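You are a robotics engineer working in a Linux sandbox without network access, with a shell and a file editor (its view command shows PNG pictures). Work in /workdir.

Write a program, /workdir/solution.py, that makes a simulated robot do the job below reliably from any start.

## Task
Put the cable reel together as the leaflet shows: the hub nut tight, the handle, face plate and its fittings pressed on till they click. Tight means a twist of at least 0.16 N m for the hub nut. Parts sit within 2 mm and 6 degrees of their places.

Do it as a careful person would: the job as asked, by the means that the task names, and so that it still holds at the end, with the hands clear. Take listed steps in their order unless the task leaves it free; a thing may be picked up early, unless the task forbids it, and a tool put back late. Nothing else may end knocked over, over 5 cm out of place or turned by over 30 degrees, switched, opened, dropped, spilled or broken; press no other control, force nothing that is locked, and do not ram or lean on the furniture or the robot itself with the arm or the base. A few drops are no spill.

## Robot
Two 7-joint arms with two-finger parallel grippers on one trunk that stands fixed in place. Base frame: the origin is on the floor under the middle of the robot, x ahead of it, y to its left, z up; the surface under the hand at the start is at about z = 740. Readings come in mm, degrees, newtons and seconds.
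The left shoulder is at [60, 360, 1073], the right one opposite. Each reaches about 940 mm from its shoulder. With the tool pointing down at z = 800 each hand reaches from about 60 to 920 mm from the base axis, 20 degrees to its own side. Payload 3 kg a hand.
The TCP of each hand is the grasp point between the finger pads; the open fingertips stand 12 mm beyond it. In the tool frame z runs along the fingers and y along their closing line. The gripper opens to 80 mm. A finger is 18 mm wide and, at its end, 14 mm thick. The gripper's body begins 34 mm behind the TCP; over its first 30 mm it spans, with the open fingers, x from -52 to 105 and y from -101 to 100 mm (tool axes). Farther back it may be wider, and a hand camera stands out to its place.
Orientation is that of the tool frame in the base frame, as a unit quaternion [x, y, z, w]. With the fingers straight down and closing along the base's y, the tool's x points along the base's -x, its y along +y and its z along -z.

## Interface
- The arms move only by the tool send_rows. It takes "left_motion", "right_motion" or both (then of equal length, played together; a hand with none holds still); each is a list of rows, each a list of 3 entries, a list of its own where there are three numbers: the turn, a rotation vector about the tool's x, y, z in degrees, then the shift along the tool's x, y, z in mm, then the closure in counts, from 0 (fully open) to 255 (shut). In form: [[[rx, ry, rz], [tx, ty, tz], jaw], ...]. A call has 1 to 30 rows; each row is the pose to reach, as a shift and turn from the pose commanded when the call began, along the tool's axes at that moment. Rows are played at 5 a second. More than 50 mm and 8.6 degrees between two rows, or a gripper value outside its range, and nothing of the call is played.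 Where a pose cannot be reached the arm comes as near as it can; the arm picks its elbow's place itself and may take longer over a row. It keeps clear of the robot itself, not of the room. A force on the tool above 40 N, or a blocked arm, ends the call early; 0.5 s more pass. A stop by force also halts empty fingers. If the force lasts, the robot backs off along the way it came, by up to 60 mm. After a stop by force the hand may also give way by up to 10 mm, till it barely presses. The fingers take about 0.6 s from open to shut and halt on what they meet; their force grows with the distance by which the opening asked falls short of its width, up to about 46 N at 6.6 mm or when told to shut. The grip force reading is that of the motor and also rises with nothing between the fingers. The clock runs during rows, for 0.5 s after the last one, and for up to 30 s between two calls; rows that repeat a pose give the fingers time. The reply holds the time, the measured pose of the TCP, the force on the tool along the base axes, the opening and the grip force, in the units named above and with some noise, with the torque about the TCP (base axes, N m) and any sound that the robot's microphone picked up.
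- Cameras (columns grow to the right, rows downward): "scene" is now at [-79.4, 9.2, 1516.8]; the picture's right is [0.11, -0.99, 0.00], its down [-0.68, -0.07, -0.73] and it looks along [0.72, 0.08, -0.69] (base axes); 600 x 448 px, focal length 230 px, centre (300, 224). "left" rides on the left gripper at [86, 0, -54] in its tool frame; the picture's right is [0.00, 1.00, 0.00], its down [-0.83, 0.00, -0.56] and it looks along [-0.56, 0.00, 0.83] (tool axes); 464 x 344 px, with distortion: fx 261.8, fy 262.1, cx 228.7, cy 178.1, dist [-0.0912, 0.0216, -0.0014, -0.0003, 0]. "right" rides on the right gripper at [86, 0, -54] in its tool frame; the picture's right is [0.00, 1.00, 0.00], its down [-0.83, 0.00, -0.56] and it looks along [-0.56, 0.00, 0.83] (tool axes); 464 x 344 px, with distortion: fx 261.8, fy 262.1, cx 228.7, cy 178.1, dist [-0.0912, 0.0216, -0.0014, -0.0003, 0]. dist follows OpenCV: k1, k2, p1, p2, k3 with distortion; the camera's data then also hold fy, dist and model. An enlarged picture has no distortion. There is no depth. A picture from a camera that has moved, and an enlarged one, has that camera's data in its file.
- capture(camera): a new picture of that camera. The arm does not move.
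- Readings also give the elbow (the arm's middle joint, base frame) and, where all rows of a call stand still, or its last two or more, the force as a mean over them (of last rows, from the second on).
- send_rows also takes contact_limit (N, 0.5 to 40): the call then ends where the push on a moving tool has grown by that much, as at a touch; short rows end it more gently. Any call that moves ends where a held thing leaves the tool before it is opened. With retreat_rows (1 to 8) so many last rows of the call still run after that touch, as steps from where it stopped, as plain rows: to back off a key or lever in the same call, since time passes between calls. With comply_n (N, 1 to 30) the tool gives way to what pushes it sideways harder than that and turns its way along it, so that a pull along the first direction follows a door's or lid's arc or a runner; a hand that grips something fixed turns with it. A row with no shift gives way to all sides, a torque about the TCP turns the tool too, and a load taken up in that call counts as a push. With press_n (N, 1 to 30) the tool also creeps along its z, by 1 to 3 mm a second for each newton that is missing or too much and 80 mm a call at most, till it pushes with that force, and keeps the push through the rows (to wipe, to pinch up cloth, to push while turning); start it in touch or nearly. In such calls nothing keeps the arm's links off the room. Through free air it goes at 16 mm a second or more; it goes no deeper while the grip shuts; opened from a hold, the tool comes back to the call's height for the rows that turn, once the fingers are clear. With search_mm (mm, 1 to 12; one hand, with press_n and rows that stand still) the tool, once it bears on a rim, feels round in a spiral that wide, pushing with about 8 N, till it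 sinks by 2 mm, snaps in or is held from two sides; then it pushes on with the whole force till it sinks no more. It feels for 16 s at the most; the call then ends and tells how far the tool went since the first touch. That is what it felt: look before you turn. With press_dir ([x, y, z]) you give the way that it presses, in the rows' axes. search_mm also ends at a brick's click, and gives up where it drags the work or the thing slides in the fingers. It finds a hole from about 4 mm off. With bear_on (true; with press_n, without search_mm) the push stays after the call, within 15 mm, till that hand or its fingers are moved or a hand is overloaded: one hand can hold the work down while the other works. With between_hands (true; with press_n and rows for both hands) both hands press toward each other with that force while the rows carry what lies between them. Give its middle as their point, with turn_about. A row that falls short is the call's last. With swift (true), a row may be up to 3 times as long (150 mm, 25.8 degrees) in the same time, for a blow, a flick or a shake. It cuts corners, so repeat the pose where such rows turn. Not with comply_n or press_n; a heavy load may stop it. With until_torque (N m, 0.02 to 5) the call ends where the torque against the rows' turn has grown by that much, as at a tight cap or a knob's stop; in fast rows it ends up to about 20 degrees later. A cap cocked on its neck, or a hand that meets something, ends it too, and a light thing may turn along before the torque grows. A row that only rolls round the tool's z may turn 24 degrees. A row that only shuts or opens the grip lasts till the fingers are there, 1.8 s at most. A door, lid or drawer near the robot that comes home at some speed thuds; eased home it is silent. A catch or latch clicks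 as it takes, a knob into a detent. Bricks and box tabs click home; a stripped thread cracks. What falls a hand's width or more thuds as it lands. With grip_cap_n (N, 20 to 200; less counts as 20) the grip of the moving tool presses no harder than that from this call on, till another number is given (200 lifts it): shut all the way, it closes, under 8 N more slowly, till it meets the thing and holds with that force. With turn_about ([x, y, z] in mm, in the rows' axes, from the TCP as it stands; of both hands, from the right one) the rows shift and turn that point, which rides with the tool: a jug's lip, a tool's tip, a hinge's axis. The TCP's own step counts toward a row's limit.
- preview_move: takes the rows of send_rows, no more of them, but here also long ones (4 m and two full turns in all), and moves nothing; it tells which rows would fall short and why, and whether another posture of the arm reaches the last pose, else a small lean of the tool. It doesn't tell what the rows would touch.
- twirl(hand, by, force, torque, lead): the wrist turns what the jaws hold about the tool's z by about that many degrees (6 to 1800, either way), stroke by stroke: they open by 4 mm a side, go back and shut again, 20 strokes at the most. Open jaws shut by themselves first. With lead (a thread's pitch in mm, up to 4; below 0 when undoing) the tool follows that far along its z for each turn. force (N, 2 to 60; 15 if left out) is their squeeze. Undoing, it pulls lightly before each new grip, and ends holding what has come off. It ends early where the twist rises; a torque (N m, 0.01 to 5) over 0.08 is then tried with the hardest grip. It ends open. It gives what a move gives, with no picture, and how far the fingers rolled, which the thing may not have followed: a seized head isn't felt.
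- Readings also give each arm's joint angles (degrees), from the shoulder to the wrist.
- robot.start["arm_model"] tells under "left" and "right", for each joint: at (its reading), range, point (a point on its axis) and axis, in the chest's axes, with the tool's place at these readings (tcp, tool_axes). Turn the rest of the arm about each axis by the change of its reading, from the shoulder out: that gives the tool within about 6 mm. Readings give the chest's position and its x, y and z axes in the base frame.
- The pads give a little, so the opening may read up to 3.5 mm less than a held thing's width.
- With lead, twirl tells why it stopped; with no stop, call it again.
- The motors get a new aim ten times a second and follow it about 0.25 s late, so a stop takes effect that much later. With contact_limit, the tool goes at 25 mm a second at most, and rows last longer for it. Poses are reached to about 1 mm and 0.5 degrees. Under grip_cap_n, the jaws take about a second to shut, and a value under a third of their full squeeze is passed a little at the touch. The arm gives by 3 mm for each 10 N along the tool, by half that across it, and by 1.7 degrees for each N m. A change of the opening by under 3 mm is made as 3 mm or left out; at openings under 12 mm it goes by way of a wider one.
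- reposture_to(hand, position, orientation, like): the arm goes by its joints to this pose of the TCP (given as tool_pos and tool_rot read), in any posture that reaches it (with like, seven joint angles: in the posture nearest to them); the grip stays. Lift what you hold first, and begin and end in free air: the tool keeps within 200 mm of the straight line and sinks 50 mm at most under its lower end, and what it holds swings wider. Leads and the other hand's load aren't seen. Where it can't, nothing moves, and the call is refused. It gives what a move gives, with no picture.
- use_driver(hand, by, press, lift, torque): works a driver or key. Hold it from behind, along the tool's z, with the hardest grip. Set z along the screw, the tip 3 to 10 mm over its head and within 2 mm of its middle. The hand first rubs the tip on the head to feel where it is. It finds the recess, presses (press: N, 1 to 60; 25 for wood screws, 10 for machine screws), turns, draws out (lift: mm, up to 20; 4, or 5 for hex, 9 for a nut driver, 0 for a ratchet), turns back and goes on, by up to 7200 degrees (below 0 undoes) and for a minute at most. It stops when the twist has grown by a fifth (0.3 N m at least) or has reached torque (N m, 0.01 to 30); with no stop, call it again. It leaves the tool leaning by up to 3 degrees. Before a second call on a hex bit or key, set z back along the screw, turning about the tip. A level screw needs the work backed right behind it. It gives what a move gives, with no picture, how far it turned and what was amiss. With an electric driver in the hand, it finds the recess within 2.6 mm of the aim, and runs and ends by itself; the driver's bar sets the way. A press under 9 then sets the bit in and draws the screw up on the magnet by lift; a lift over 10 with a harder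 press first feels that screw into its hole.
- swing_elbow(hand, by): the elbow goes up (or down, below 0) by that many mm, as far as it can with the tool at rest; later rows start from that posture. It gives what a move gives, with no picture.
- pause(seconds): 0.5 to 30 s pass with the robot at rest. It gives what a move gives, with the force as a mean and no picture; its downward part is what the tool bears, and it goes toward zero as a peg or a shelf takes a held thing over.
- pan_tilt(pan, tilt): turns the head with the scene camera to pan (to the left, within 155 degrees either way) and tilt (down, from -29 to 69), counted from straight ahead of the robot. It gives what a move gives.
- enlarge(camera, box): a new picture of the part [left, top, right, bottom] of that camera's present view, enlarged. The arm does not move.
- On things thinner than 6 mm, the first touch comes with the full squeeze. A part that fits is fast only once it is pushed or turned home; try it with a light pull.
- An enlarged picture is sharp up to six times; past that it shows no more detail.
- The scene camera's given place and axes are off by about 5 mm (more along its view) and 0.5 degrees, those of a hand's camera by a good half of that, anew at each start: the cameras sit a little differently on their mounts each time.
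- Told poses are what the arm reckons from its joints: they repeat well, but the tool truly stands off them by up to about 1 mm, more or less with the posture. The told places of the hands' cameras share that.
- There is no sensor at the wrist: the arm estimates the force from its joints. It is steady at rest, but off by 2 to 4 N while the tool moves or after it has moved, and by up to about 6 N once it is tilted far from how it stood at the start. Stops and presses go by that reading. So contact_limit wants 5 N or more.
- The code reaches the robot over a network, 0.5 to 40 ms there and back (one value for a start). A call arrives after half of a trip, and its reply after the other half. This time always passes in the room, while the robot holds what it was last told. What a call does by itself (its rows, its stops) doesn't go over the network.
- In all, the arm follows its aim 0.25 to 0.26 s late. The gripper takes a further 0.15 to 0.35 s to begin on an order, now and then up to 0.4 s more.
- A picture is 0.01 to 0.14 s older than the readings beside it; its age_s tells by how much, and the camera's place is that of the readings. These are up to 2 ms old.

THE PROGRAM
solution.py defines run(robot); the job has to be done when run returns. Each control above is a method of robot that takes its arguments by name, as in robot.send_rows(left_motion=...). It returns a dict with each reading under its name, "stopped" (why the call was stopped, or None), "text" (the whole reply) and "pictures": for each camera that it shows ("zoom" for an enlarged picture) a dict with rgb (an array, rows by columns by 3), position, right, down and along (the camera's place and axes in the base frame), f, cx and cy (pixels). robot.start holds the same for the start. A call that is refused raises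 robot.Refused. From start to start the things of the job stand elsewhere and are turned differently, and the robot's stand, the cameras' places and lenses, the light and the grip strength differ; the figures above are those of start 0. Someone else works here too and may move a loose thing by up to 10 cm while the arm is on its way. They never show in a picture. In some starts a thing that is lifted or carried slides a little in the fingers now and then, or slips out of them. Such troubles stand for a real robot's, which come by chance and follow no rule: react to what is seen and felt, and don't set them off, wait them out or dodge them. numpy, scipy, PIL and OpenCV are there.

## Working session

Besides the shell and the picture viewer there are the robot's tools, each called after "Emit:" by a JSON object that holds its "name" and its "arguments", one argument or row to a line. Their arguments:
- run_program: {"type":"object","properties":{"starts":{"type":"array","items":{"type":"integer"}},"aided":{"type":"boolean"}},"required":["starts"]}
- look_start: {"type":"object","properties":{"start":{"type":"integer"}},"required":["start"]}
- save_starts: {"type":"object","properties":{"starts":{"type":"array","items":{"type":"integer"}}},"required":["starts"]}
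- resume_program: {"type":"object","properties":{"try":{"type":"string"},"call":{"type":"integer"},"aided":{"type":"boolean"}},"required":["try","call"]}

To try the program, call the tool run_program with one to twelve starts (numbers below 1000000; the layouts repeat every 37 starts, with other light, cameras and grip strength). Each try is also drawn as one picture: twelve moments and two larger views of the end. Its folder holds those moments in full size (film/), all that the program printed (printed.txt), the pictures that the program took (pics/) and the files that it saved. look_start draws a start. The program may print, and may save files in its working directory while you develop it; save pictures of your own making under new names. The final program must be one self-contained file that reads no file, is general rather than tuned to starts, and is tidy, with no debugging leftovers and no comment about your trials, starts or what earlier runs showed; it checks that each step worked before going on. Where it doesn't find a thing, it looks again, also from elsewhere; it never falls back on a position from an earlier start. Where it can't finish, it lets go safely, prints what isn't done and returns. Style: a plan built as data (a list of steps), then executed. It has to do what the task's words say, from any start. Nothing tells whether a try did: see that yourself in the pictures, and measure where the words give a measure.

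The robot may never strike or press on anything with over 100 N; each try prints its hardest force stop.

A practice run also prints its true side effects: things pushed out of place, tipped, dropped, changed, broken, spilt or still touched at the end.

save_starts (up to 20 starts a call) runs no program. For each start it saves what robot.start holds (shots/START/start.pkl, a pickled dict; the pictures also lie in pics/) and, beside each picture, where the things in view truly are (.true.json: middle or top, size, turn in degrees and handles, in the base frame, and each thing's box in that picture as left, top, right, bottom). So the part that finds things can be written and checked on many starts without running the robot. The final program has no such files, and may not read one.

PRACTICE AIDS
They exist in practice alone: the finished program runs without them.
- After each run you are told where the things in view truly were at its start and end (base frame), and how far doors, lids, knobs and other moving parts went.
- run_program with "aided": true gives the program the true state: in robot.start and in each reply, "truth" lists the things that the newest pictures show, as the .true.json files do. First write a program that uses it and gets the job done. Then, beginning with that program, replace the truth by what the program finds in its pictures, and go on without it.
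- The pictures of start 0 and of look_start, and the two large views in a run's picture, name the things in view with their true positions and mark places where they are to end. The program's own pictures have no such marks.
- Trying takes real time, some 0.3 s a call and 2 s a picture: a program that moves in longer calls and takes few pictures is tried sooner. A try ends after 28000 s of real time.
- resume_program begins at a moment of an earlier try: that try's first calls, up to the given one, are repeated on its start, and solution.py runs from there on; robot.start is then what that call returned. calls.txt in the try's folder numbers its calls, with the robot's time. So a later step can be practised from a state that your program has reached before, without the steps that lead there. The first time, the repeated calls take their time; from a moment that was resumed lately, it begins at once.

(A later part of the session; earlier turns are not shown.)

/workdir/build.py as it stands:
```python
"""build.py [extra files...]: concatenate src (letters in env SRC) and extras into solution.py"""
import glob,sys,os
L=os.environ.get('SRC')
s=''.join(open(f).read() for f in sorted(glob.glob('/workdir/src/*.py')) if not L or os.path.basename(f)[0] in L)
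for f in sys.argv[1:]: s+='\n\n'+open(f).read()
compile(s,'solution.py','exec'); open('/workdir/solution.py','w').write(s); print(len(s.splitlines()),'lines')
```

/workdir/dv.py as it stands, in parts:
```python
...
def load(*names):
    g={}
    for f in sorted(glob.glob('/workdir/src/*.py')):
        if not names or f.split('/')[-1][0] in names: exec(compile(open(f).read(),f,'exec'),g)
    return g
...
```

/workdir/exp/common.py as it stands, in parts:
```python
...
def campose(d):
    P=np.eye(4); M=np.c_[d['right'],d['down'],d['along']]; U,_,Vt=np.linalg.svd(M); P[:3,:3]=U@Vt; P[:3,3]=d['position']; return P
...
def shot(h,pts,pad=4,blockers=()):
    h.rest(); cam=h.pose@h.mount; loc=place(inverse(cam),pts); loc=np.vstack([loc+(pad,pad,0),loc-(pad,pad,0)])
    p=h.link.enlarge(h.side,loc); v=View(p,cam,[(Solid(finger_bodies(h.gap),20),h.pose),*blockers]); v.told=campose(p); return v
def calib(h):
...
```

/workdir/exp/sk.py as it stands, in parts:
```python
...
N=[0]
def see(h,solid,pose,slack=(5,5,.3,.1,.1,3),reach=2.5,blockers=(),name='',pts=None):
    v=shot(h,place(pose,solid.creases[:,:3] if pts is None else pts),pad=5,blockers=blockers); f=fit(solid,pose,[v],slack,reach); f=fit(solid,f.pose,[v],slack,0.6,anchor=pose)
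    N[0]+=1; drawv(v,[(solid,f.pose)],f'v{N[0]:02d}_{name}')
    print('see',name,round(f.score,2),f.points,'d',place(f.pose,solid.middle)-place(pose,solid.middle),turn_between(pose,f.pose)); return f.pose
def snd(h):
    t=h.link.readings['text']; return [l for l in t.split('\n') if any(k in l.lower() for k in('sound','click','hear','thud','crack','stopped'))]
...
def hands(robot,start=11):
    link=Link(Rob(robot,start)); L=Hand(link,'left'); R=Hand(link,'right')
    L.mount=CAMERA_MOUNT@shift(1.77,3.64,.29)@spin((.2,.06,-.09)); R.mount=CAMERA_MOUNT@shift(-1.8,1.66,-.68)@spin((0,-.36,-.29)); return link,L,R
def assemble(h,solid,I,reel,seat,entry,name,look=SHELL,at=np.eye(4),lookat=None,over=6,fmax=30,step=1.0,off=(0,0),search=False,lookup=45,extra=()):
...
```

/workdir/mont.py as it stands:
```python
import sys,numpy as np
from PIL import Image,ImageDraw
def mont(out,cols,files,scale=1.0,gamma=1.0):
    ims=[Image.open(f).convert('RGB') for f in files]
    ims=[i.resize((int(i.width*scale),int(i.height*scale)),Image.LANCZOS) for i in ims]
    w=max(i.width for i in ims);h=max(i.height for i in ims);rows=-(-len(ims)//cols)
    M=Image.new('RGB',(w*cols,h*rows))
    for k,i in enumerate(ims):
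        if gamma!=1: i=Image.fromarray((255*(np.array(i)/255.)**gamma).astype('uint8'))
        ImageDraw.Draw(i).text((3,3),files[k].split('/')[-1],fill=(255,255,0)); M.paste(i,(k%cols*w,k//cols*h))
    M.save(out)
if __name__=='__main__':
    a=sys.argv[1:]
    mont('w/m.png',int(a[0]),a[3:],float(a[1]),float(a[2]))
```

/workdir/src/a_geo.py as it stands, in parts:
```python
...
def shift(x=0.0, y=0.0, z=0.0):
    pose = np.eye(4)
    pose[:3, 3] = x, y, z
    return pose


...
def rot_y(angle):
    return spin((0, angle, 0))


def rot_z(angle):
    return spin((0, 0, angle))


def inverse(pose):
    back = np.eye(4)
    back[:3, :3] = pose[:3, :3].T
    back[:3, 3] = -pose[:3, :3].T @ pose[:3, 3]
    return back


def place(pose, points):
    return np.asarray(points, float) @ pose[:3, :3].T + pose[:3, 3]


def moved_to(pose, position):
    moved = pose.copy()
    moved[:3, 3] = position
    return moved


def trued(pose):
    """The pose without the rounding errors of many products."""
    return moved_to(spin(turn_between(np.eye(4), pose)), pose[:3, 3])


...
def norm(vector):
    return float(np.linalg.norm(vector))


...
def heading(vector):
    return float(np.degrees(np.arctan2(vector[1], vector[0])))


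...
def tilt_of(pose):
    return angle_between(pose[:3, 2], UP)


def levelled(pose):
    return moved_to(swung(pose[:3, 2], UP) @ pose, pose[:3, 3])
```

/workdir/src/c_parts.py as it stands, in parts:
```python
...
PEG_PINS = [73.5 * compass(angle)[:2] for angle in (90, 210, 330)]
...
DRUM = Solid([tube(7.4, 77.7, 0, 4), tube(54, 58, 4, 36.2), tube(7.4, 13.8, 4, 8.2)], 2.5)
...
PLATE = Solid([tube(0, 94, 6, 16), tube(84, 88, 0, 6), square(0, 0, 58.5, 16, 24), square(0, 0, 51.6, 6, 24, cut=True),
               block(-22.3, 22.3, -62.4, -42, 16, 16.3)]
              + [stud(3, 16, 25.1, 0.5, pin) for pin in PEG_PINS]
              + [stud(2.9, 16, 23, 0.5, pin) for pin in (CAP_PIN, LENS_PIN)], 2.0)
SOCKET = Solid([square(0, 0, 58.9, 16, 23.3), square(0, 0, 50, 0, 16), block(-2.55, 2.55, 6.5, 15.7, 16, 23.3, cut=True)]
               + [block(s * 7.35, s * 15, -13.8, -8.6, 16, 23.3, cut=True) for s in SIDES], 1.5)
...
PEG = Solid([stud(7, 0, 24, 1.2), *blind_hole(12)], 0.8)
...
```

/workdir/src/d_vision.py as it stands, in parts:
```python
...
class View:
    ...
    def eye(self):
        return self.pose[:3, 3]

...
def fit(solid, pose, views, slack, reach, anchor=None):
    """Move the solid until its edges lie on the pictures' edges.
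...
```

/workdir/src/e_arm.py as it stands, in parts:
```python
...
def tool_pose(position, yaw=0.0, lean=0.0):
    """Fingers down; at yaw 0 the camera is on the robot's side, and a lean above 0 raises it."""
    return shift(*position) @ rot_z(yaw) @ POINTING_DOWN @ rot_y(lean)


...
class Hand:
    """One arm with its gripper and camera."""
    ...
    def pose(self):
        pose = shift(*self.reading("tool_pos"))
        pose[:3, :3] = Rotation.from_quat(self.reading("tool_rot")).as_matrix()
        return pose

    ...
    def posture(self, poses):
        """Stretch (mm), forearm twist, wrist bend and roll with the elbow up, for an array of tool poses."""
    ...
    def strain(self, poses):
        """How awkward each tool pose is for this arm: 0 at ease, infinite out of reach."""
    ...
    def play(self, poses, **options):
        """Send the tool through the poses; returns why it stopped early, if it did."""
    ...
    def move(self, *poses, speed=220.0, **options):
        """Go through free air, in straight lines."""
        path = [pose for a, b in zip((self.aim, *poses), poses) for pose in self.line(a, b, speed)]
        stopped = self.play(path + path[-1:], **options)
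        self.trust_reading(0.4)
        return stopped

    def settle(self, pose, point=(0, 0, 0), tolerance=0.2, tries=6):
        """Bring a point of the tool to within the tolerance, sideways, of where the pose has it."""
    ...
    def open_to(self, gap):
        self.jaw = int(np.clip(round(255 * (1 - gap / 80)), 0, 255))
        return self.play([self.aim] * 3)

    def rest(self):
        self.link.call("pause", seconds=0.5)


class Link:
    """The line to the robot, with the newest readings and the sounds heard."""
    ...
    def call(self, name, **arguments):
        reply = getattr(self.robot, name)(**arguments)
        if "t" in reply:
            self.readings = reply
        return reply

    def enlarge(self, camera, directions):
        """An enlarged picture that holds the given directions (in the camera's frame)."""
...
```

Emit:
{"name": "resume_program", "arguments": {
  "try": "013_start11",
  "call": 236,
  "aided": true
}}

```text
start 11: the program ran to its end; ended at 728 s after 204 calls; force stops 0; side effects: none; picture: runs/015_start11/film.png
truly, at the start (base frame, mm): reel shell middle [616.0, 31.0, 775.0], turned -81.0 degrees; lead guide middle [416.0, 223.0, 770.0], turned 126.0 degrees; nylon washer middle [407.0, 165.0, 753.0], turned 158.0 degrees; nylon washer middle [415.0, 100.0, 753.0], turned -90.0 degrees; winding drum middle [660.0, 262.0, 768.0], turned 66.0 degrees; carrying handle middle [445.0, 363.0, 758.0], turned 28.0 degrees; hub nut middle [364.0, -6.0, 753.0], turned 78.0 degrees; face plate middle [653.0, -207.0, 762.0], turned -87.0 degrees; socket module middle [430.0, -34.0, 761.0], turned -90.0 degrees; reset cap middle [516.0, -130.0, 754.0], turned 53.0 degrees; pilot lens middle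 [527.0, -251.0, 754.0], turned -156.0 degrees; winding peg middle [597.0, -356.0, 756.0], turned -9.0 degrees; grey work board middle [550.0, 20.0, 744.0], turned -90.0 degrees; lifeboat middle [525.0, -530.0, 746.0], turned -90.0 degrees; reel leaflet middle [916.0, 68.0, 873.0], turned -92.0 degrees; cabin block middle [625.0, -535.0, 747.0], turned -90.0 degrees
truly, at the end (base frame, mm): reel shell middle [618.0, 32.0, 775.0], turned -83.0 degrees; lead guide middle [638.0, -57.0, 779.0], turned -83.0 degrees; winding drum middle [627.0, 33.0, 785.0], turned 63.0 degrees; carrying handle middle [505.0, 18.0, 775.0], turned -83.0 degrees; face plate middle [627.0, 33.0, 810.0], turned -81.0 degrees; socket module middle [627.0, 33.0, 818.0], turned -81.0 degrees; reset cap middle [640.0, 86.0, 820.0], turned 146.0 degrees; pilot lens middle [656.0, -13.0, 820.0], turned -66.0 degrees; grey work board middle [550.0, 20.0, 744.0], turned -90.0 degrees; reel leaflet middle [916.0, 68.0, 873.0], turned -92.0 degrees; teal shorts middle [897.0, -284.0, 773.0], its own corners (two of the hem, then the upper outer ends) [[848.0, -274.0, 741.0], [854.0, -391.0, 741.0], [963.0, -405.0, 744.0], [988.0, -256.0, 743.0]], the middle of its top edge [917.0, -360.0, 741.0], 18% lying open
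32.7] []
part in seat [-1.26  2.04  2.14]
see socket_on 0.75 360 d [1.16 0.08 1.77] [-0.12 -0.48  0.53]
see reset cap 0.66 172 d [ 0.46  0.08 -0.14] [ 0. -0.  0.]
grip reset cap 14.7 49.7 [0.6 1.  2.1]
lifted 14.7 [ 0.2 -0.7 -0.5] [ 0.05 -0.01 -0.1 ]
see inhand 0.71 106 d [ 0.01 -0.36  0.17] [-0.27  0.37 -0.  ]
see reel 0.7 435 d [ 0.84 -0.06  0.4 ] [-0.13 -0.22  0.21]
see inhand2 0.67 106 d [ 0.01  0.   -0.  ] [-0.06 -0.02  0.  ]
aim err [ 0.29 -0.19 -0.64]
touch stopped in row 17 (right hand): the force on the tool change [ 0.71 -0.29  1.76] [-0.5  0.7  3.3] []
  dn 2.0 0.4 [0.1 0.5 2.8] []
  dn 3.0 0.4 [-0.9  0.2  4.6] []
  dn 4.0 0.4 [0.6 1.5 5.3] []
  dn 5.0 0.5 [-2.1 -1.1  8.1] []
  dn 6.0 0.5 [-0.2  0.9  8.5] []
  dn 7.0 0.6 [-0.9  0.2 10.4] []
  dn 8.0 0.6 [-1.6 -0.3 12.1] []
  dn 9.0 0.7 [-2.4 -1.  13.9] []
  dn 10.0 0.7 [-3.2 -1.5 15.6] []
  dn 11.0 0.7 [-3.9 -2.1 17.5] []
  dn 12.0 0.8 [-4.6 -2.7 19.1] []
  dn 13.0 1.9 [-5.3 -3.4 20.1] ['heard: snap']
  dn 14.0 1.9 [-5.8 -3.8 22.5] []
  dn 15.0 2.0 [-5.3 -3.4 22.6] []
  dn 16.0 2.0 [-5.8 -3.8 24.4] []
part in seat [ 1.37 -1.19 -0.14]
see cap_on 0.54 172 d [-2.54  0.61  1.2 ] [-0.43 -0.02  0.  ]
see pilot lens 0.73 172 d [ 0.48 -0.02 -0.16] [ 0.   -0.01 -0.  ]
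grip pilot lens 14.4 50.0 [0.6 0.6 1. ]
lifted 14.4 [ 0.7  0.  -2.2] [ 0.05 -0.04 -0.15]
see inhand 0.78 102 d [-0.04 -0.69  0.09] [0.45 0.47 0.  ]
see reel 0.73 667 d [-0.48  0.69  0.04] [-0.1  -0.01  1.88]
see inhand2 0.67 103 d [ 0.01 -0.06  0.21] [-0.02 -0.18  0.  ]
aim err [-0.14  0.29  0.08]
touch stopped in row 19 (right hand): the force on the tool change [-0.14 -0.66  1.48] [ 0.8 -0.3  2. ] []
  dn 3.0 0.7 [ 0.3 -0.6  3.4] []
  dn 4.0 0.8 [-0.2 -1.1  5.9] []
  dn 5.0 0.8 [-0.7 -1.5  7.3] []
  dn 6.0 1.0 [-1.3 -1.9  9. ] []
  dn 7.0 1.8 [-1.2 -3.1  9.2] ['heard: snap']
  dn 8.0 1.8 [-2.  -2.6 10.7] []
  dn 9.0 1.9 [-2.5 -3.  12.6] []
  dn 10.0 1.9 [-1.1 -3.  13.7] []
  dn 11.0 1.9 [-1.7 -3.1 16. ] []
  dn 12.0 1.9 [-2.9 -3.6 18.5] []
  dn 13.0 1.9 [-3.3 -4.  20.1] []
  dn 14.0 1.9 [-3.5 -4.7 21.1] []
  dn 15.0 1.9 [-4.4 -4.9 23.3] []
  dn 16.0 1.9 [-5.5 -5.2 25.6] []
part in seat [ 0.77 -2.34 -0.11]
see cap_on 0.8 172 d [0.71 0.66 1.08] [-0.04 -0.09  0.  ]
[[0.15224911799175597, 0.9883421480667985, 6.652396331878799e-05, 626.5537801964653], [-0.9883321900238453, 0.15224728113497238, 0.0044997277337629335, 32.21292644782635], [0.004437142481557265, -0.0007508273530243712, 0.9999898739611747, 798.0505410482904], [0.0, 0.0, 0.0, 1.0]]
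```

```bash
cd /workdir && head -62 runs/015_start11/printed.txt | cut -c1-330 | grep -v "^  dn \([2-9]\|1[0-2]\)\.0.*\[\]$"; ls runs/015_start11/*.png | xargs -n1 basename | tr '\n' ' ';  python mont.py 4 0.85 1 runs/015_start11/under*.png runs/015_start11/v{04,05,06,10,11,12,15,17,22}*.png
```

```text
see shell 0.57 1033 d [-0.42  0.37  0.33] [ 0.01  0.14 -0.37]
see guide 0.72 207 d [-0.4  -0.2   0.91] [-0.18 -0.05 -0.05]
see face plate 0.76 1008 d [ 0.6  -0.29  0.54] [-0.04  0.13 -0.21]
grip face plate 58.6 49.4 [0.8 0.5 0.9]
lifted 58.6 [ 1.2  0.3 -1.3] [ 0.04  0.07 -0.09]
see inhand 0.73 714 d [0.26 0.05 0.47] [-0.05  0.06  0.02]
see inhand2 0.64 717 d [0.02 0.01 0.08] [0.01 0.14 0.  ]
aim err [-0.56 -0.03  0.69]
touch stopped in row 16 (right hand): the force on the tool change [ 0.01 -0.13  3.29] [ 0.7 -0.5 -0.6] []
  dn 13.0 0.6 [-3.5 -2.2 22.2] []
  dn 14.0 0.8 [-4.3 -3.  24.2] []
  dn 15.0 1.0 [-4.3 -2.9 25.3] []
  dn 16.0 1.7 [-5.2 -4.  26.2] ['heard: snap']
  dn 17.0 1.7 [-4.9 -3.4 27.2] []
  dn 18.0 1.7 [-5.3 -3.8 29.1] []
  dn 19.0 1.7 [-6.  -4.3 31. ] []
  dn 20.0 1.8 [-6.6 -4.7 33. ] []
part in seat [-0.72  1.81  1.6 ]
see plate_on 0.71 1012 d [0.42 0.29 1.69] [-0.06  0.09  0.06]
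[[0.1164556725273795, 0.9931877697297723, 0.004016266350431644, 626.0299052910373], [-0.9931958347970082, 0.11645336303737916, 0.00080497152569908, 31.582452509216058], [0.00033178015094351365, -0.004082682511074732, 0.9999916107775335, 797.7929777399827], [0.0, 0.0, 0.0, 1.0]]
see socket module 0.81 360 d [0.38 0.18 0.95] [ 0.   -0.06  0.13]
grip socket module 58.2 49.9 [-0.5  0.4  0.1]
lifted 58.2 [-0.3 -0.3 -2.4] [ 0.11 -0.11 -0.22]
see inhand 0.75 309 d [ 0.51 -0.41  0.03] [ 0.06 -0.24 -0.13]
see reel 0.73 782 d [ 0.11  0.05 -0.18] [ 0.02  0.01 -0.02]
see inhand2 0.72 309 d [0.   0.1  0.06] [-0.06  0.09 -0.1 ]
aim err [0.34 0.27 0.53]
touch stopped in row 19 (right hand): the force on the tool change [-0.33  0.37  2.63] [0.5 0.3 1.6] []
  dn 1.0 0.0 [0.  0.  1.9] []
  dn 13.0 0.6 [-4.1 -3.1 21.6] []
  dn 14.0 0.6 [-2.9 -3.1 22.9] []
  dn 15.0 0.3 [-5.1 -3.9 24.9] []
  dn 16.0 0.3 [-4.2 -4.1 26.4] []
  dn 17.0 0.3 [-4.6 -4.5 28.2] []
  dn 18.0 0.4 [-4.8 -3.3 29.6] []
  dn 19.0 0.4 [-5.7 -5.  30.9] ['heard: snap']
  dn 20.0 0.5 [-6.6 -4.1 32.7] []
part in seat [-1.26  2.04  2.14]
see socket_on 0.75 360 d [1.16 0.08 1.77] [-0.12 -0.48  0.53]
see reset cap 0.66 172 d [ 0.46  0.08 -0.14] [ 0. -0.  0.]
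film.png under.png under_raw.png v01_shell.png v02_guide.png v03_face plate.png v04_inhand.png v05_inhand2.png v06_plate_on.png v07_socket module.png v08_inhand.png v09_reel.png v10_inhand2.png v11_socket_on.png v12_reset cap.png v13_inhand.png v14_reel.png v15_inhand2.png v16_cap_on.png v17_pilot lens.png v18_inhand.png v19_reel.png v20_inhand2.png v21_cap_on.png Traceback (most recent call last):
  File "/workdir/mont.py", line 14, in <module>
    mont('w/m.png',int(a[0]),a[3:],float(a[1]),float(a[2]))
    ~~~~^^^^^^^^^^^^^^^^^^^^^^^^^^^^^^^^^^^^^^^^^^^^^^^^^^^
  File "/workdir/mont.py", line 4, in mont
    ims=[Image.open(f).convert('RGB') for f in files]
         ~~~~~~~~~~^^^
    fp = builtins.open(filename, "rb")
FileNotFoundError: [Errno 2] No such file or directory: 'runs/015_start11/v22*.png'
```

```bash
cd /workdir && python mont.py 4 0.85 1 runs/015_start11/under*.png runs/015_start11/v{04,06,09,11,14,15,16,19,20,21}*.png
```

```text
(no output)
```

View /workdir/w/m.png

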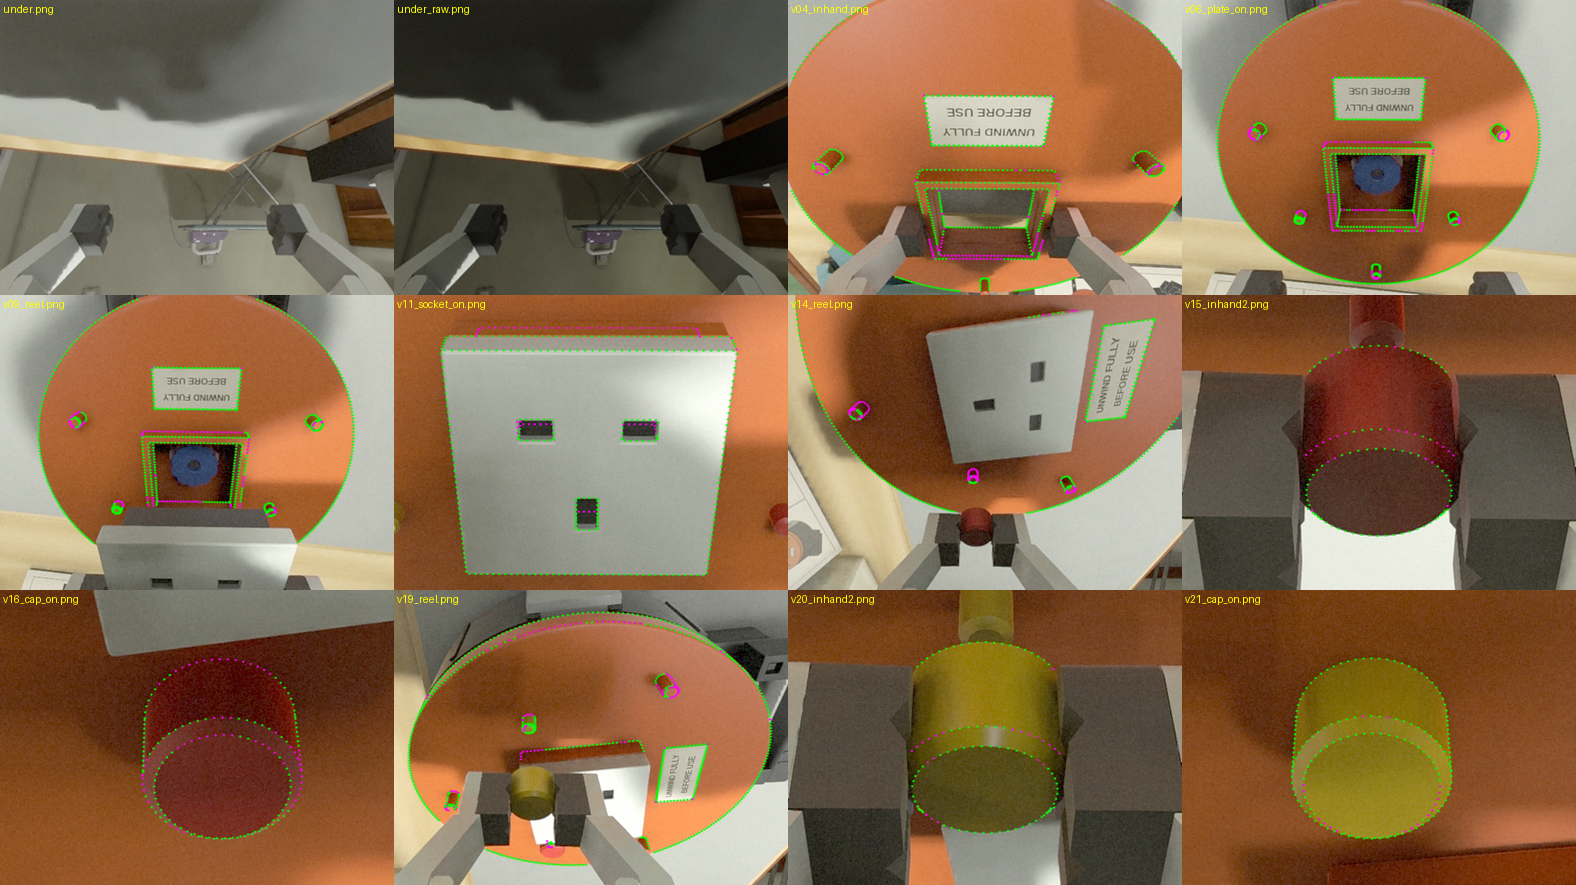

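```bash
cd /workdir
python - <<'E'
import json,glob,numpy as np
for s in range(20):
    T={}
    for f in glob.glob(f'/workdir/shots/{s}/pics/*.true.json'):
        for t in json.load(open(f))['things']: T[(t['name'],tuple(np.round(np.array(t['centre'])/8)))]=t
    g=lambda n:[t for k,t in T.items() if k[0]==n]
    d=lambda t:[int(np.hypot(t['centre'][0]-60,t['centre'][1]-y)) for y in(360,-360)]
    b=g('grey work board')[0]['centre']
    print(s,'board',b[:2],'shell',[(t['centre'][:2],t['yaw'],d(t)) for t in g('reel shell')],'plate',[d(t) for t in g('face plate')],'drum',[d(t) for t in g('winding drum')],'pegs',[(int(t['centre'][0]-b[0]),int(t['centre'][1]-b[1]),int(t['centre'][2]),int(t['tilt'])) for t in g('winding peg')])
E
cat > exp/e6.py <<'E'
def lying(c,head): return shift(*c)@rot_z(head)@rot_y(90)@shift(0,0,-12)
def find_peg(h,c):
    vs=[]
    for yaw in (0,80):
        h.move(tool_pose((c[0],c[1],c[2]+90),yaw)); vs.append(shot(h,np.array([c]),20))
    fs=[fit(PEG,lying(c,a),vs,[4,4,.5,1,1,15],3) for a in range(0,360,20)]; fs.sort(key=lambda f:-f.score); print([(round(f.score,2),round(heading(f.pose[:3,2]))) for f in fs[:8]])
    return fs[0].pose
def run(robot):
    link,L,R=hands(robot); top=trued(np.array([[0.15225,0.98834,0,626.55],[-0.98833,0.15225,0.0045,32.2],[0.0044,0,1,798.05],[0,0,0,1]]))
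    R.open_to(26); R.move(moved_to(R.aim,(600,-50,920)))
    for c,pin,spot in (((599,-357,756.5),PEG_PINS[0],(500,-250)),((407,-391,747),PEG_PINS[1],(500,-250))):
        P=find_peg(R,np.array(c)); m=place(P,(0,0,14)); a=heading(P[:3,2]); opts=[]
        for yaw,lean in ((a,50),(a+180,-30)):
            T=tool_pose(m,yaw,lean); low=12*np.cos(np.radians(lean))+8.75*abs(np.sin(np.radians(lean))); T=shift(z=low+1-7)@T; T=shift(*(-3.3*T[:3,2]*(1,1,0)))@T; opts.append((R.strain(T[None])[0],lean,T)); print(yaw,lean,np.ravel(R.posture(T[None])),opts[-1][0],T[:3,2]@P[:3,2])
        _,lean,T=min(opts,key=lambda o:o[0]); R.move(shift(z=100)@T); R.move(T@shift(z=-40),speed=100); P=see(R,PEG,P,(3,3,.5,1,1,3),name='peg'); T=shift(*(place(P,(0,0,14))-m))@T
        R.move(T,speed=40); R.settle(T,tolerance=.5,tries=2); R.open_to(0); print('grip',R.gap,R.force); I=inverse(R.pose)@P; R.move(shift(z=60)@R.aim,speed=60); I=inverse(R.pose)@see(R,PEG,R.pose@I,(1,1,1,2,2,2),1.5,name='in')
        Ts=np.array([tool_pose((*spot,830),y,-30 if lean>0 else 50) for y in range(0,360,15)]); T=Ts[np.argmin(R.strain(Ts))]; R.move(shift(z=40)@T,T); I=inverse(R.pose)@see(R,PEG,R.pose@I,(1,1,1,2,2,2),1.5,name='in')
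        low=place(T@I,PEG.creases[:,:3])[:,2].min(); T=shift(z=749.5+1-low)@T; R.move(T,speed=40); print('tilt',tilt_of(R.pose@I),R.force); P=levelled(R.pose@I); P[2,3]=749.5; R.open_to(26); R.move(R.aim@shift(z=-40),speed=50); P=see(R,PEG,P,(3,3,.3,.1,.1,.01),name='stood')
        P=moved_to(np.eye(4),P[:3,3]); R.move(shift(z=60)@R.aim); T=P@tool_pose((0,0,20),0); R.move(shift(z=60)@T); P=see(R,PEG,P,(3,3,.3,.1,.1,.01),name='stood'); T=P@tool_pose((0,0,20),0); R.move(T,speed=50); R.open_to(0); I=inverse(R.pose)@P; R.move(shift(z=40)@T,speed=60); I=inverse(R.pose)@see(R,PEG,R.pose@I,(1,1,1,1,1,.01),1.5,name='in')
        top=assemble(R,PEG,I,top,shift(*pin,17)@rot_z(81),8,'peg',look=PLATE,over=0,search=True,lookup=30,extra=[(SOCKET,top@shift(0,0,9))]); R.open_to(24); R.move(shift(z=40)@R.aim,speed=60)
        T=top@shift(*pin,17+24)@rot_z(81)@tool_pose((0,0,12)); R.open_to(0); R.move(shift(z=5)@T,speed=50); R.rest(); f0=R.force
        if spot and c[0]>500:
            for n in (10,20,30): R.play([R.aim]*6,press_n=n,comply_n=1.5); print('press',n,R.pose[:3,3]-T[:3,3],R.force-f0,snd(R))
            R.play([R.aim]*3); print(R.force-f0); s=R.play([shift(z=-24)@R.aim]*3); print('hard',s,R.force-f0,snd(R),R.pose[:3,3]-T[:3,3])
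        else:
            for k in range(12):
                f=R.force-f0; R.play([shift(*(f[:2]/6),-2)@R.aim]); print('press',R.pose[:3,3]-T[:3,3],R.force-f0,snd(R))
        R.move(shift(z=60)@T,speed=60); R.open_to(26); see(R,PEG,top@shift(*pin,17),(1,1,3,1,1,.01),name='peg_on'); R.move(shift(z=40)@R.aim)
    reel=shift(626.5,32.2,749.8)@rot_z(-83); T=reel@tool_pose((0,-139.5,31),0); R.open_to(34); R.move(tool_pose((420,-480,1050))); L.open_to(34); L.move(shift(z=150)@T,shift(z=30)@T); L.move(T,speed=50); L.open_to(0); print(L.gap)
    C=shift(626.5,32.2,0); L.move(*[shift(-k*7,0,0)@C@rot_z(-k*4.5)@inverse(C)@T for k in range(1,11)],speed=60); print(L.force); L.open_to(34); L.move(shift(z=150)@L.aim)
E
python build.py exp/common.py exp/sk.py exp/e6.py
```

```text
0 board [748.0, 170.0] shell [([800.0, 208.0], 109.0, [755, 932])] plate [[868, 799]] drum [[759, 1110]] pegs [(-193, -290, 752, 180), (-92, -288, 756, 90), (-145, -397, 756, 90)]
1 board [600.0, 70.0] shell [([686.0, 153.0], -164.0, [659, 809])] plate [[807, 626]] drum [[638, 989]] pegs [(-189, -171, 747, 90), (-8, -369, 756, 90), (-113, -375, 756, 90)]
2 board [750.0, 120.0] shell [([800.0, 120.0], -90.0, [777, 882])] plate [[901, 818]] drum [[824, 1118]] pegs [(-134, -188, 756, 90), (-58, -266, 756, 90), (-159, -350, 756, 90)]
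3 board [600.0, 70.0] shell [([664.0, 79.0], -73.0, [666, 746])] plate [[807, 626]] drum [[619, 957]] pegs [(-162, -245, 756, 90), (-84, -354, 756, 90), (-140, -354, 761, 0)]
4 board [700.0, 70.0] shell [([792.0, 104.0], 5.0, [775, 866])] plate [[899, 739]] drum [[706, 1038]] pegs [(-175, -353, 756, 90), (-133, -267, 756, 90), (-128, -434, 747, 90)]
5 board [650.0, 170.0] shell [([717.0, 230.0], 95.0, [669, 883])] plate [[784, 707]] drum [[718, 1082]] pegs [(-123, -105, 756, 90), (-58, -387, 756, 90), (-150, -387, 756, 90)]
6 board [650.0, 70.0] shell [([709.0, 124.0], -150.0, [690, 809])] plate [[845, 674]] drum [[670, 1012]] pegs [(-11, -390, 756, 90), (-133, -345, 756, 90)]
7 board [700.0, 70.0] shell [([795.0, 87.0], 97.0, [784, 860])] plate [[884, 722]] drum [[770, 1029]] pegs [(-187, -265, 747, 90), (-115, -304, 756, 90), (-112, -376, 756, 90)]
8 board [606.0, 7.0] shell [([698.0, 64.0], -2.0, [703, 766])] plate [[852, 612]] drum [[689, 951]] pegs [(-183, -387, 756, 90), (-93, -349, 756, 90), (-148, -380, 756, 90)]
9 board [600.0, -30.0] shell [([651.0, -30.0], -90.0, [708, 676])] plate [[921, 652]] drum [[662, 870]] pegs [(-192, -147, 747, 90), (-31, -388, 756, 90), (-135, -426, 747, 90)]
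10 board [750.0, 170.0] shell [([801.0, 170.0], -90.0, [764, 911])] plate [[911, 846]] drum [[810, 1150]] pegs [(-186, -259, 753, 127), (-140, -302, 761, 0), (-112, -348, 756, 90)]
11 board [550.0, 20.0] shell [([616.0, 31.0], -81.0, [646, 679])] plate [[820, 612]] drum [[607, 864]] pegs [(47, -376, 756, 90)]
12 board [550.0, 120.0] shell [([601.0, 120.0], -90.0, [591, 723])] plate [[742, 610]] drum [[552, 969]] pegs [(-72, -418, 747, 90), (-154, -423, 747, 90)]
13 board [650.0, 120.0] shell [([751.0, 118.0], -126.0, [732, 840])] plate [[814, 689]] drum [[689, 1061]] pegs [(-190, -210, 751, 62), (-127, -285, 756, 90), (-146, -426, 747, 90)]
14 board [700.0, 170.0] shell [([750.0, 170.0], -90.0, [715, 870])] plate [[826, 753]] drum [[783, 1136]] pegs [(-150, -242, 756, 90), (-90, -424, 747, 90), (-125, -422, 747, 90)]
15 board [700.0, -30.0] shell [([784.0, 12.0], -60.0, [803, 813])] plate [[947, 732]] drum [[722, 963]] pegs [(-148, -86, 756, 90), (-74, -337, 756, 90), (-126, -426, 747, 91)]
16 board [700.0, 120.0] shell [([772.0, 103.0], 96.0, [756, 849])] plate [[854, 736]] drum [[770, 1099]] pegs [(-175, -98, 756, 90), (-72, -278, 756, 90), (-148, -421, 747, 90)]
17 board [700.0, -30.0] shell [([751.0, -30.0], -90.0, [793, 765])] plate [[907, 693]] drum [[688, 911]] pegs [(-172, -374, 756, 90), (-30, -389, 756, 90), (-96, -413, 747, 90)]
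18 board [651.0, 71.0] shell [([745.0, 78.0], 174.0, [740, 813])] plate [[867, 711]] drum [[660, 981]] pegs [(-129, -88, 756, 90), (-66, -398, 756, 90), (-140, -432, 747, 90)]
19 board [750.0, 70.0] shell [([819.0, 93.0], -110.0, [804, 883])] plate [[941, 808]] drum [[746, 1069]] pegs [(-192, -330, 751, 65), (-79, -408, 747, 90), (-127, -330, 756, 90)]
710 lines
```

Emit:
{"name": "resume_program", "arguments": {
  "try": "015_start11",
  "call": 440,
  "aided": true
}}

```text
start 11: the program ran to its end; ended at 935 s after 141 calls; force stops 2, the hardest at 48 N; side effects: none; picture: runs/016_start11/film.png
truly, at the start (base frame, mm): reel shell middle [616.0, 31.0, 775.0], turned -81.0 degrees; lead guide middle [416.0, 223.0, 770.0], turned 126.0 degrees; nylon washer middle [407.0, 165.0, 753.0], turned 158.0 degrees; nylon washer middle [415.0, 100.0, 753.0], turned -90.0 degrees; winding drum middle [660.0, 262.0, 768.0], turned 66.0 degrees; carrying handle middle [445.0, 363.0, 758.0], turned 28.0 degrees; hub nut middle [364.0, -6.0, 753.0], turned 78.0 degrees; face plate middle [653.0, -207.0, 762.0], turned -87.0 degrees; socket module middle [430.0, -34.0, 761.0], turned -90.0 degrees; reset cap middle [516.0, -130.0, 754.0], turned 53.0 degrees; pilot lens middle [527.0, -251.0, 754.0], turned -156.0 degrees; winding peg middle [597.0, -356.0, 756.0], turned -9.0 degrees; grey work board middle [550.0, 20.0, 744.0], turned -90.0 degrees; lifeboat middle [525.0, -530.0, 746.0], turned -90.0 degrees; reel leaflet middle [916.0, 68.0, 873.0], turned -92.0 degrees; cabin block middle [625.0, -535.0, 747.0], turned -90.0 degrees
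truly, at the end (base frame, mm): reel shell middle [550.0, 40.0, 775.0], turned -128.0 degrees; lead guide middle [503.0, -38.0, 779.0], turned -128.0 degrees; winding drum middle [557.0, 34.0, 785.0], turned 24.0 degrees; carrying handle middle [460.0, 109.0, 775.0], turned -128.0 degrees; face plate middle [557.0, 34.0, 810.0], turned -120.0 degrees; socket module middle [557.0, 34.0, 818.0], turned -120.0 degrees; winding peg middle [557.0, 107.0, 827.0], turned -128.0 degrees; grey work board middle [550.0, 20.0, 744.0], turned -90.0 degrees; lifeboat middle [525.0, -530.0, 746.0], turned -90.0 degrees; lifeboat middle [525.0, -600.0, 746.0], turned -90.0 degrees; cabin block middle [625.0, -535.0, 747.0], turned -90.0 degrees; radar mast middle [525.0, -670.0, 758.0], turned -90.0 degrees; long deckhouse middle [720.0, -550.0, 748.0], turned -90.0 degrees
0.57 296 d [ 0.04  1.3  -0.28] [0.04 0.03 0.08]
see inhand2 0.71 107 d [ 0.07 -0.05  0.33] [ 0.3  -0.02 -0.  ]
aim err [ 0.19 -0.12 -0.66]
touch stopped in row 14 (right hand): the force on the tool change [0.49 0.02 5.24] [ 0.1 -1.2  2.6] []
part in seat [-0.21 -0.05  6.14]
press 10 [-0.02  0.7   4.88] [-0.4  0.   5.1] []
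press 20 [-0.02  0.4  -1.02] [-0.9  0.3 10.9] ['heard: snap']
press 30 [ 0.08  0.1  -1.52] [-1.   1.5 26. ] []
[-1.2  1.4 26. ]
hard stopped in row 2 (right hand): the force on the tool passed its limit at 42 N (the readings are from after the stop); the commanded pose is now the measured one [-1.2  1.1 -1.1] ['stopped in row 2 (right hand): the force on the tool passed its limit at 42 N (the readings are from after the stop); the commanded pose is now the measured one'] [ 2.18  0.4  -0.82]
see peg_on 0.63 184 d [-0.06  2.84 -0.71] [-0.02 -0.59  0.  ]
[(0.66, -6), (0.66, -6), (0.55, 174), (0.55, 174), (0.22, 6), (0.16, -166), (0.14, 151), (0.14, -28)]
-6.203690181559521 50 [470.38   0.62  70.12   0.28] 7.076247430823169e-07 -0.765718366062913
173.79630981844048 -30 [ 391.43    0.64   44.73 -179.68] 0.7006625640295443 -0.4995607459930434
see peg 0.72 156 d [-0.16  0.37  0.21] [ 0.04  0.37 -0.15]
grip 10.2 [ 1.2 -0.1 33.5]
see in 0.93 66 d [0.01 0.83 0.29] [-0.03 -0.32  0.46]
see in 0.87 66 d [ 0.12 -0.11  0.24] [ 0.17  0.   -0.  ]
tilt 9.724788100320586 [-2.1 -0.2  2.3]
see stood 0.86 170 d [-0.21  0.41 -0.57] [-0.01  0.01 -0.  ]
see stood 0.69 184 d [ 0.43 -0.33  0.01] [-0.1   0.03 -0.  ]
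see in 0.73 109 d [ 0.01 -0.08  0.08] [-0.06  0.3  -0.  ]
see reel 0.64 636 d [ 1.12 -0.9   0.14] [0.2  0.3  3.03]
see inhand2 0.7 109 d [-0.31  0.03  0.17] [ 0.17  0.01 -0.  ]
aim err [-0.13 -0.07 -0.05]
touch stopped in row 15 (right hand): the force on the tool change [0.37 0.41 5.05] [-0.8  0.5  1. ] []
part in seat [0.27 0.51 5.05]
press [0.03 0.29 5.06] [-0.1  0.4  1.9] []
press [0.03 0.39 4.56] [-1.5 -0.9  4.5] []
press [0.23 0.39 4.16] [-2.1 -1.   7.7] []
press [0.13 0.09 3.46] [-1.4 -0.8  8.5] []
press [0.03 0.39 2.86] [-1.7 -1.5 11.6] []
press [-0.17  0.29 -1.24] [-0.5 -0.8  8.2] ['heard: snap']
press [-0.27  0.39 -1.34] [-1.6 -1.5 12.2] []
press [-0.27  0.39 -1.34] [-2.2 -0.6 15.2] []
press [-0.47  0.49 -1.44] [-1.5 -1.  18.6] []
press [-0.47  0.59 -1.54] [-2.5 -2.3 22.3] []
press [-0.37  0.59 -1.54] [-3.  -1.3 25.1] []
press [-0.47  0.59 -1.54] [-2.2 -2.  28.2] []
see peg_on 0.64 184 d [-0.9  -2.25 -0.93] [0.74 0.03 0.  ]
16.0
[1.6 1.1 0.6]
```

```bash
cd /workdir && head -14 runs/016_start11/printed.txt | cut -c1-250; python mont.py 5 0.7 1 runs/016_start11/v{01,02,03,04,07,09,10,11,12,16}*.png
```

```text
[(0.69, 71), (0.69, 71), (0.54, -109), (0.54, -109), (0.22, 58), (0.17, -125), (0.16, 85), (0.15, -91)]
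71.14871890915023 50 [563.44  43.71  70.34 -28.15] 0.007335427360289449 -0.7675164278400252
251.14871890915023 -30 [ 518.92   36.64   48.96 -214.8 ] inf -0.5019845986379686
see peg 0.76 155 d [-0.22 -0.47  0.2 ] [-0.32  0.11  0.14]
grip 12.8 [1.4 2.3 1.2]
see in 0.77 69 d [-0.25  0.58  0.55] [ 0.56 -0.19 -0.21]
see in 0.81 69 d [-0.07  0.05  0.06] [-0.64 -0.02  0.  ]
tilt 9.65907157477206 [-0.7 -1.4  2. ]
see stood 0.86 169 d [ 0.16  0.35 -0.38] [-0.01  0.03 -0.  ]
see stood 0.68 184 d [-0.17 -0.35  0.07] [-0.08  0.01 -0.  ]
see in 0.73 105 d [0.31 0.64 0.04] [-0.87  0.3  -0.  ]
see reel 0.57 296 d [ 0.04  1.3  -0.28] [0.04 0.03 0.08]
see inhand2 0.71 107 d [ 0.07 -0.05  0.33] [ 0.3  -0.02 -0.  ]
aim err [ 0.19 -0.12 -0.66]
```

View /workdir/w/m.png

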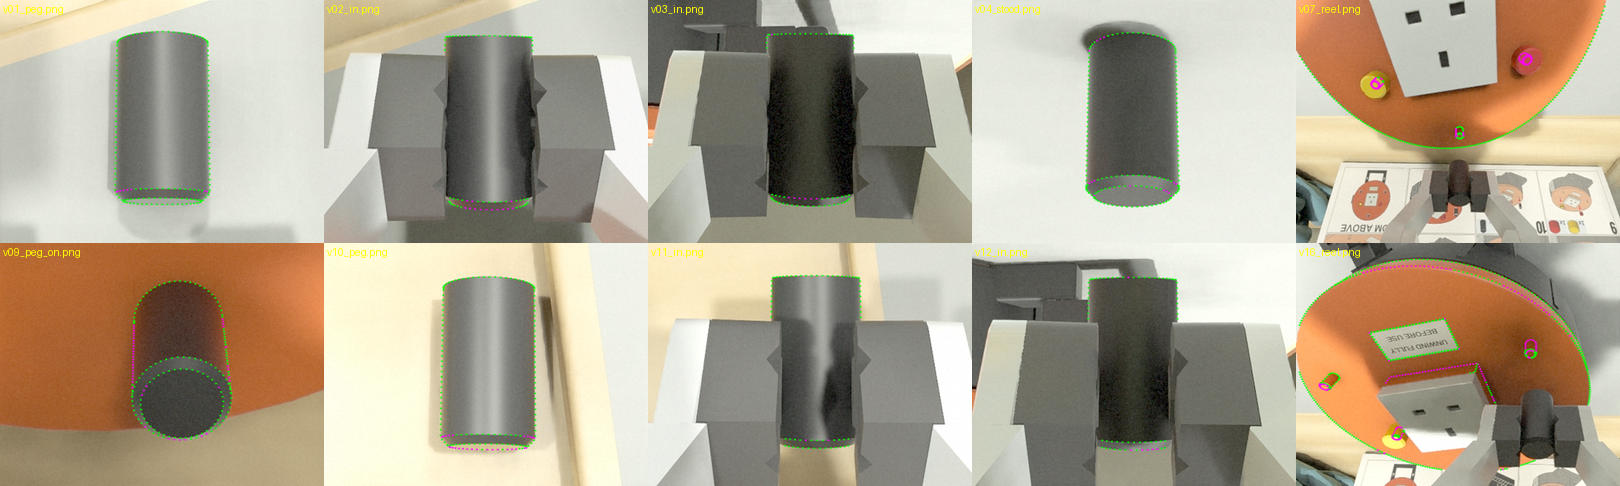

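```bash
cd /workdir
cat > exp/e7.py <<'E'
def run(robot):
    link=Link(robot); L=Hand(link,'left'); R=Hand(link,'right'); out={'views':[],'truth':[],'close':[]}
    def keep(r):
        for t in r.get('truth',[]):
            if not any(t['name']==u['name'] and norm(np.array(t['centre'])-u['centre'])<8 for u in out['truth']): out['truth'].append(t)
    def zoom(cam,box):
        r=robot.enlarge(camera=cam,box=[float(b) for b in box]); keep(r); return dict(r['pictures']['zoom'])
    keep(robot.start)
    for h in (L,R): h.move(tool_pose((400,h.sign*480,1050))); calib(h)
    link.call('pan_tilt',pan=5,tilt=46); p=zoom('scene',(130,97,470,351)); out['scene']=(p,campose(p))
    b=[t for t in out['truth'] if 'board' in t['name']][0]['centre']
    for h in (L,R):
        h.move(tool_pose((b[0]-160,b[1]+h.sign*225,1040))); h.rest(); cam=h.pose@h.mount
        for box in [(0,0,464,344)]+[(x,y,x+232,y+172) for x in (0,116,232) for y in (0,110)]: out['views'].append((zoom(h.side,box),cam,h.pose,h.gap))
        h.move(tool_pose((400,h.sign*480,1050)))
    nut=[t for t in out['truth'] if 'nut' in t['name']][0]
    if nut['tilt']<3:
        h=L if nut['centre'][1]>0 else R
        for yaw,lean in ((0,0),(60,-15),(-60,-25)):
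            h.move(tool_pose(np.array(nut['centre'])+(0,0,70),yaw,lean)); v=shot(h,np.array([nut['centre']]),24); out['close'].append((dict(rgb=v.rgb,f=v.f,cx=v.centre[0]+.5,cy=v.centre[1]+.5),v.pose))
    pickle.dump(out,open('survey.pkl','wb')); print(len(out['truth']),sum('peg' in t['name'] for t in out['truth']))
E
python build.py exp/common.py exp/e7.py
```

```text
646 lines
```

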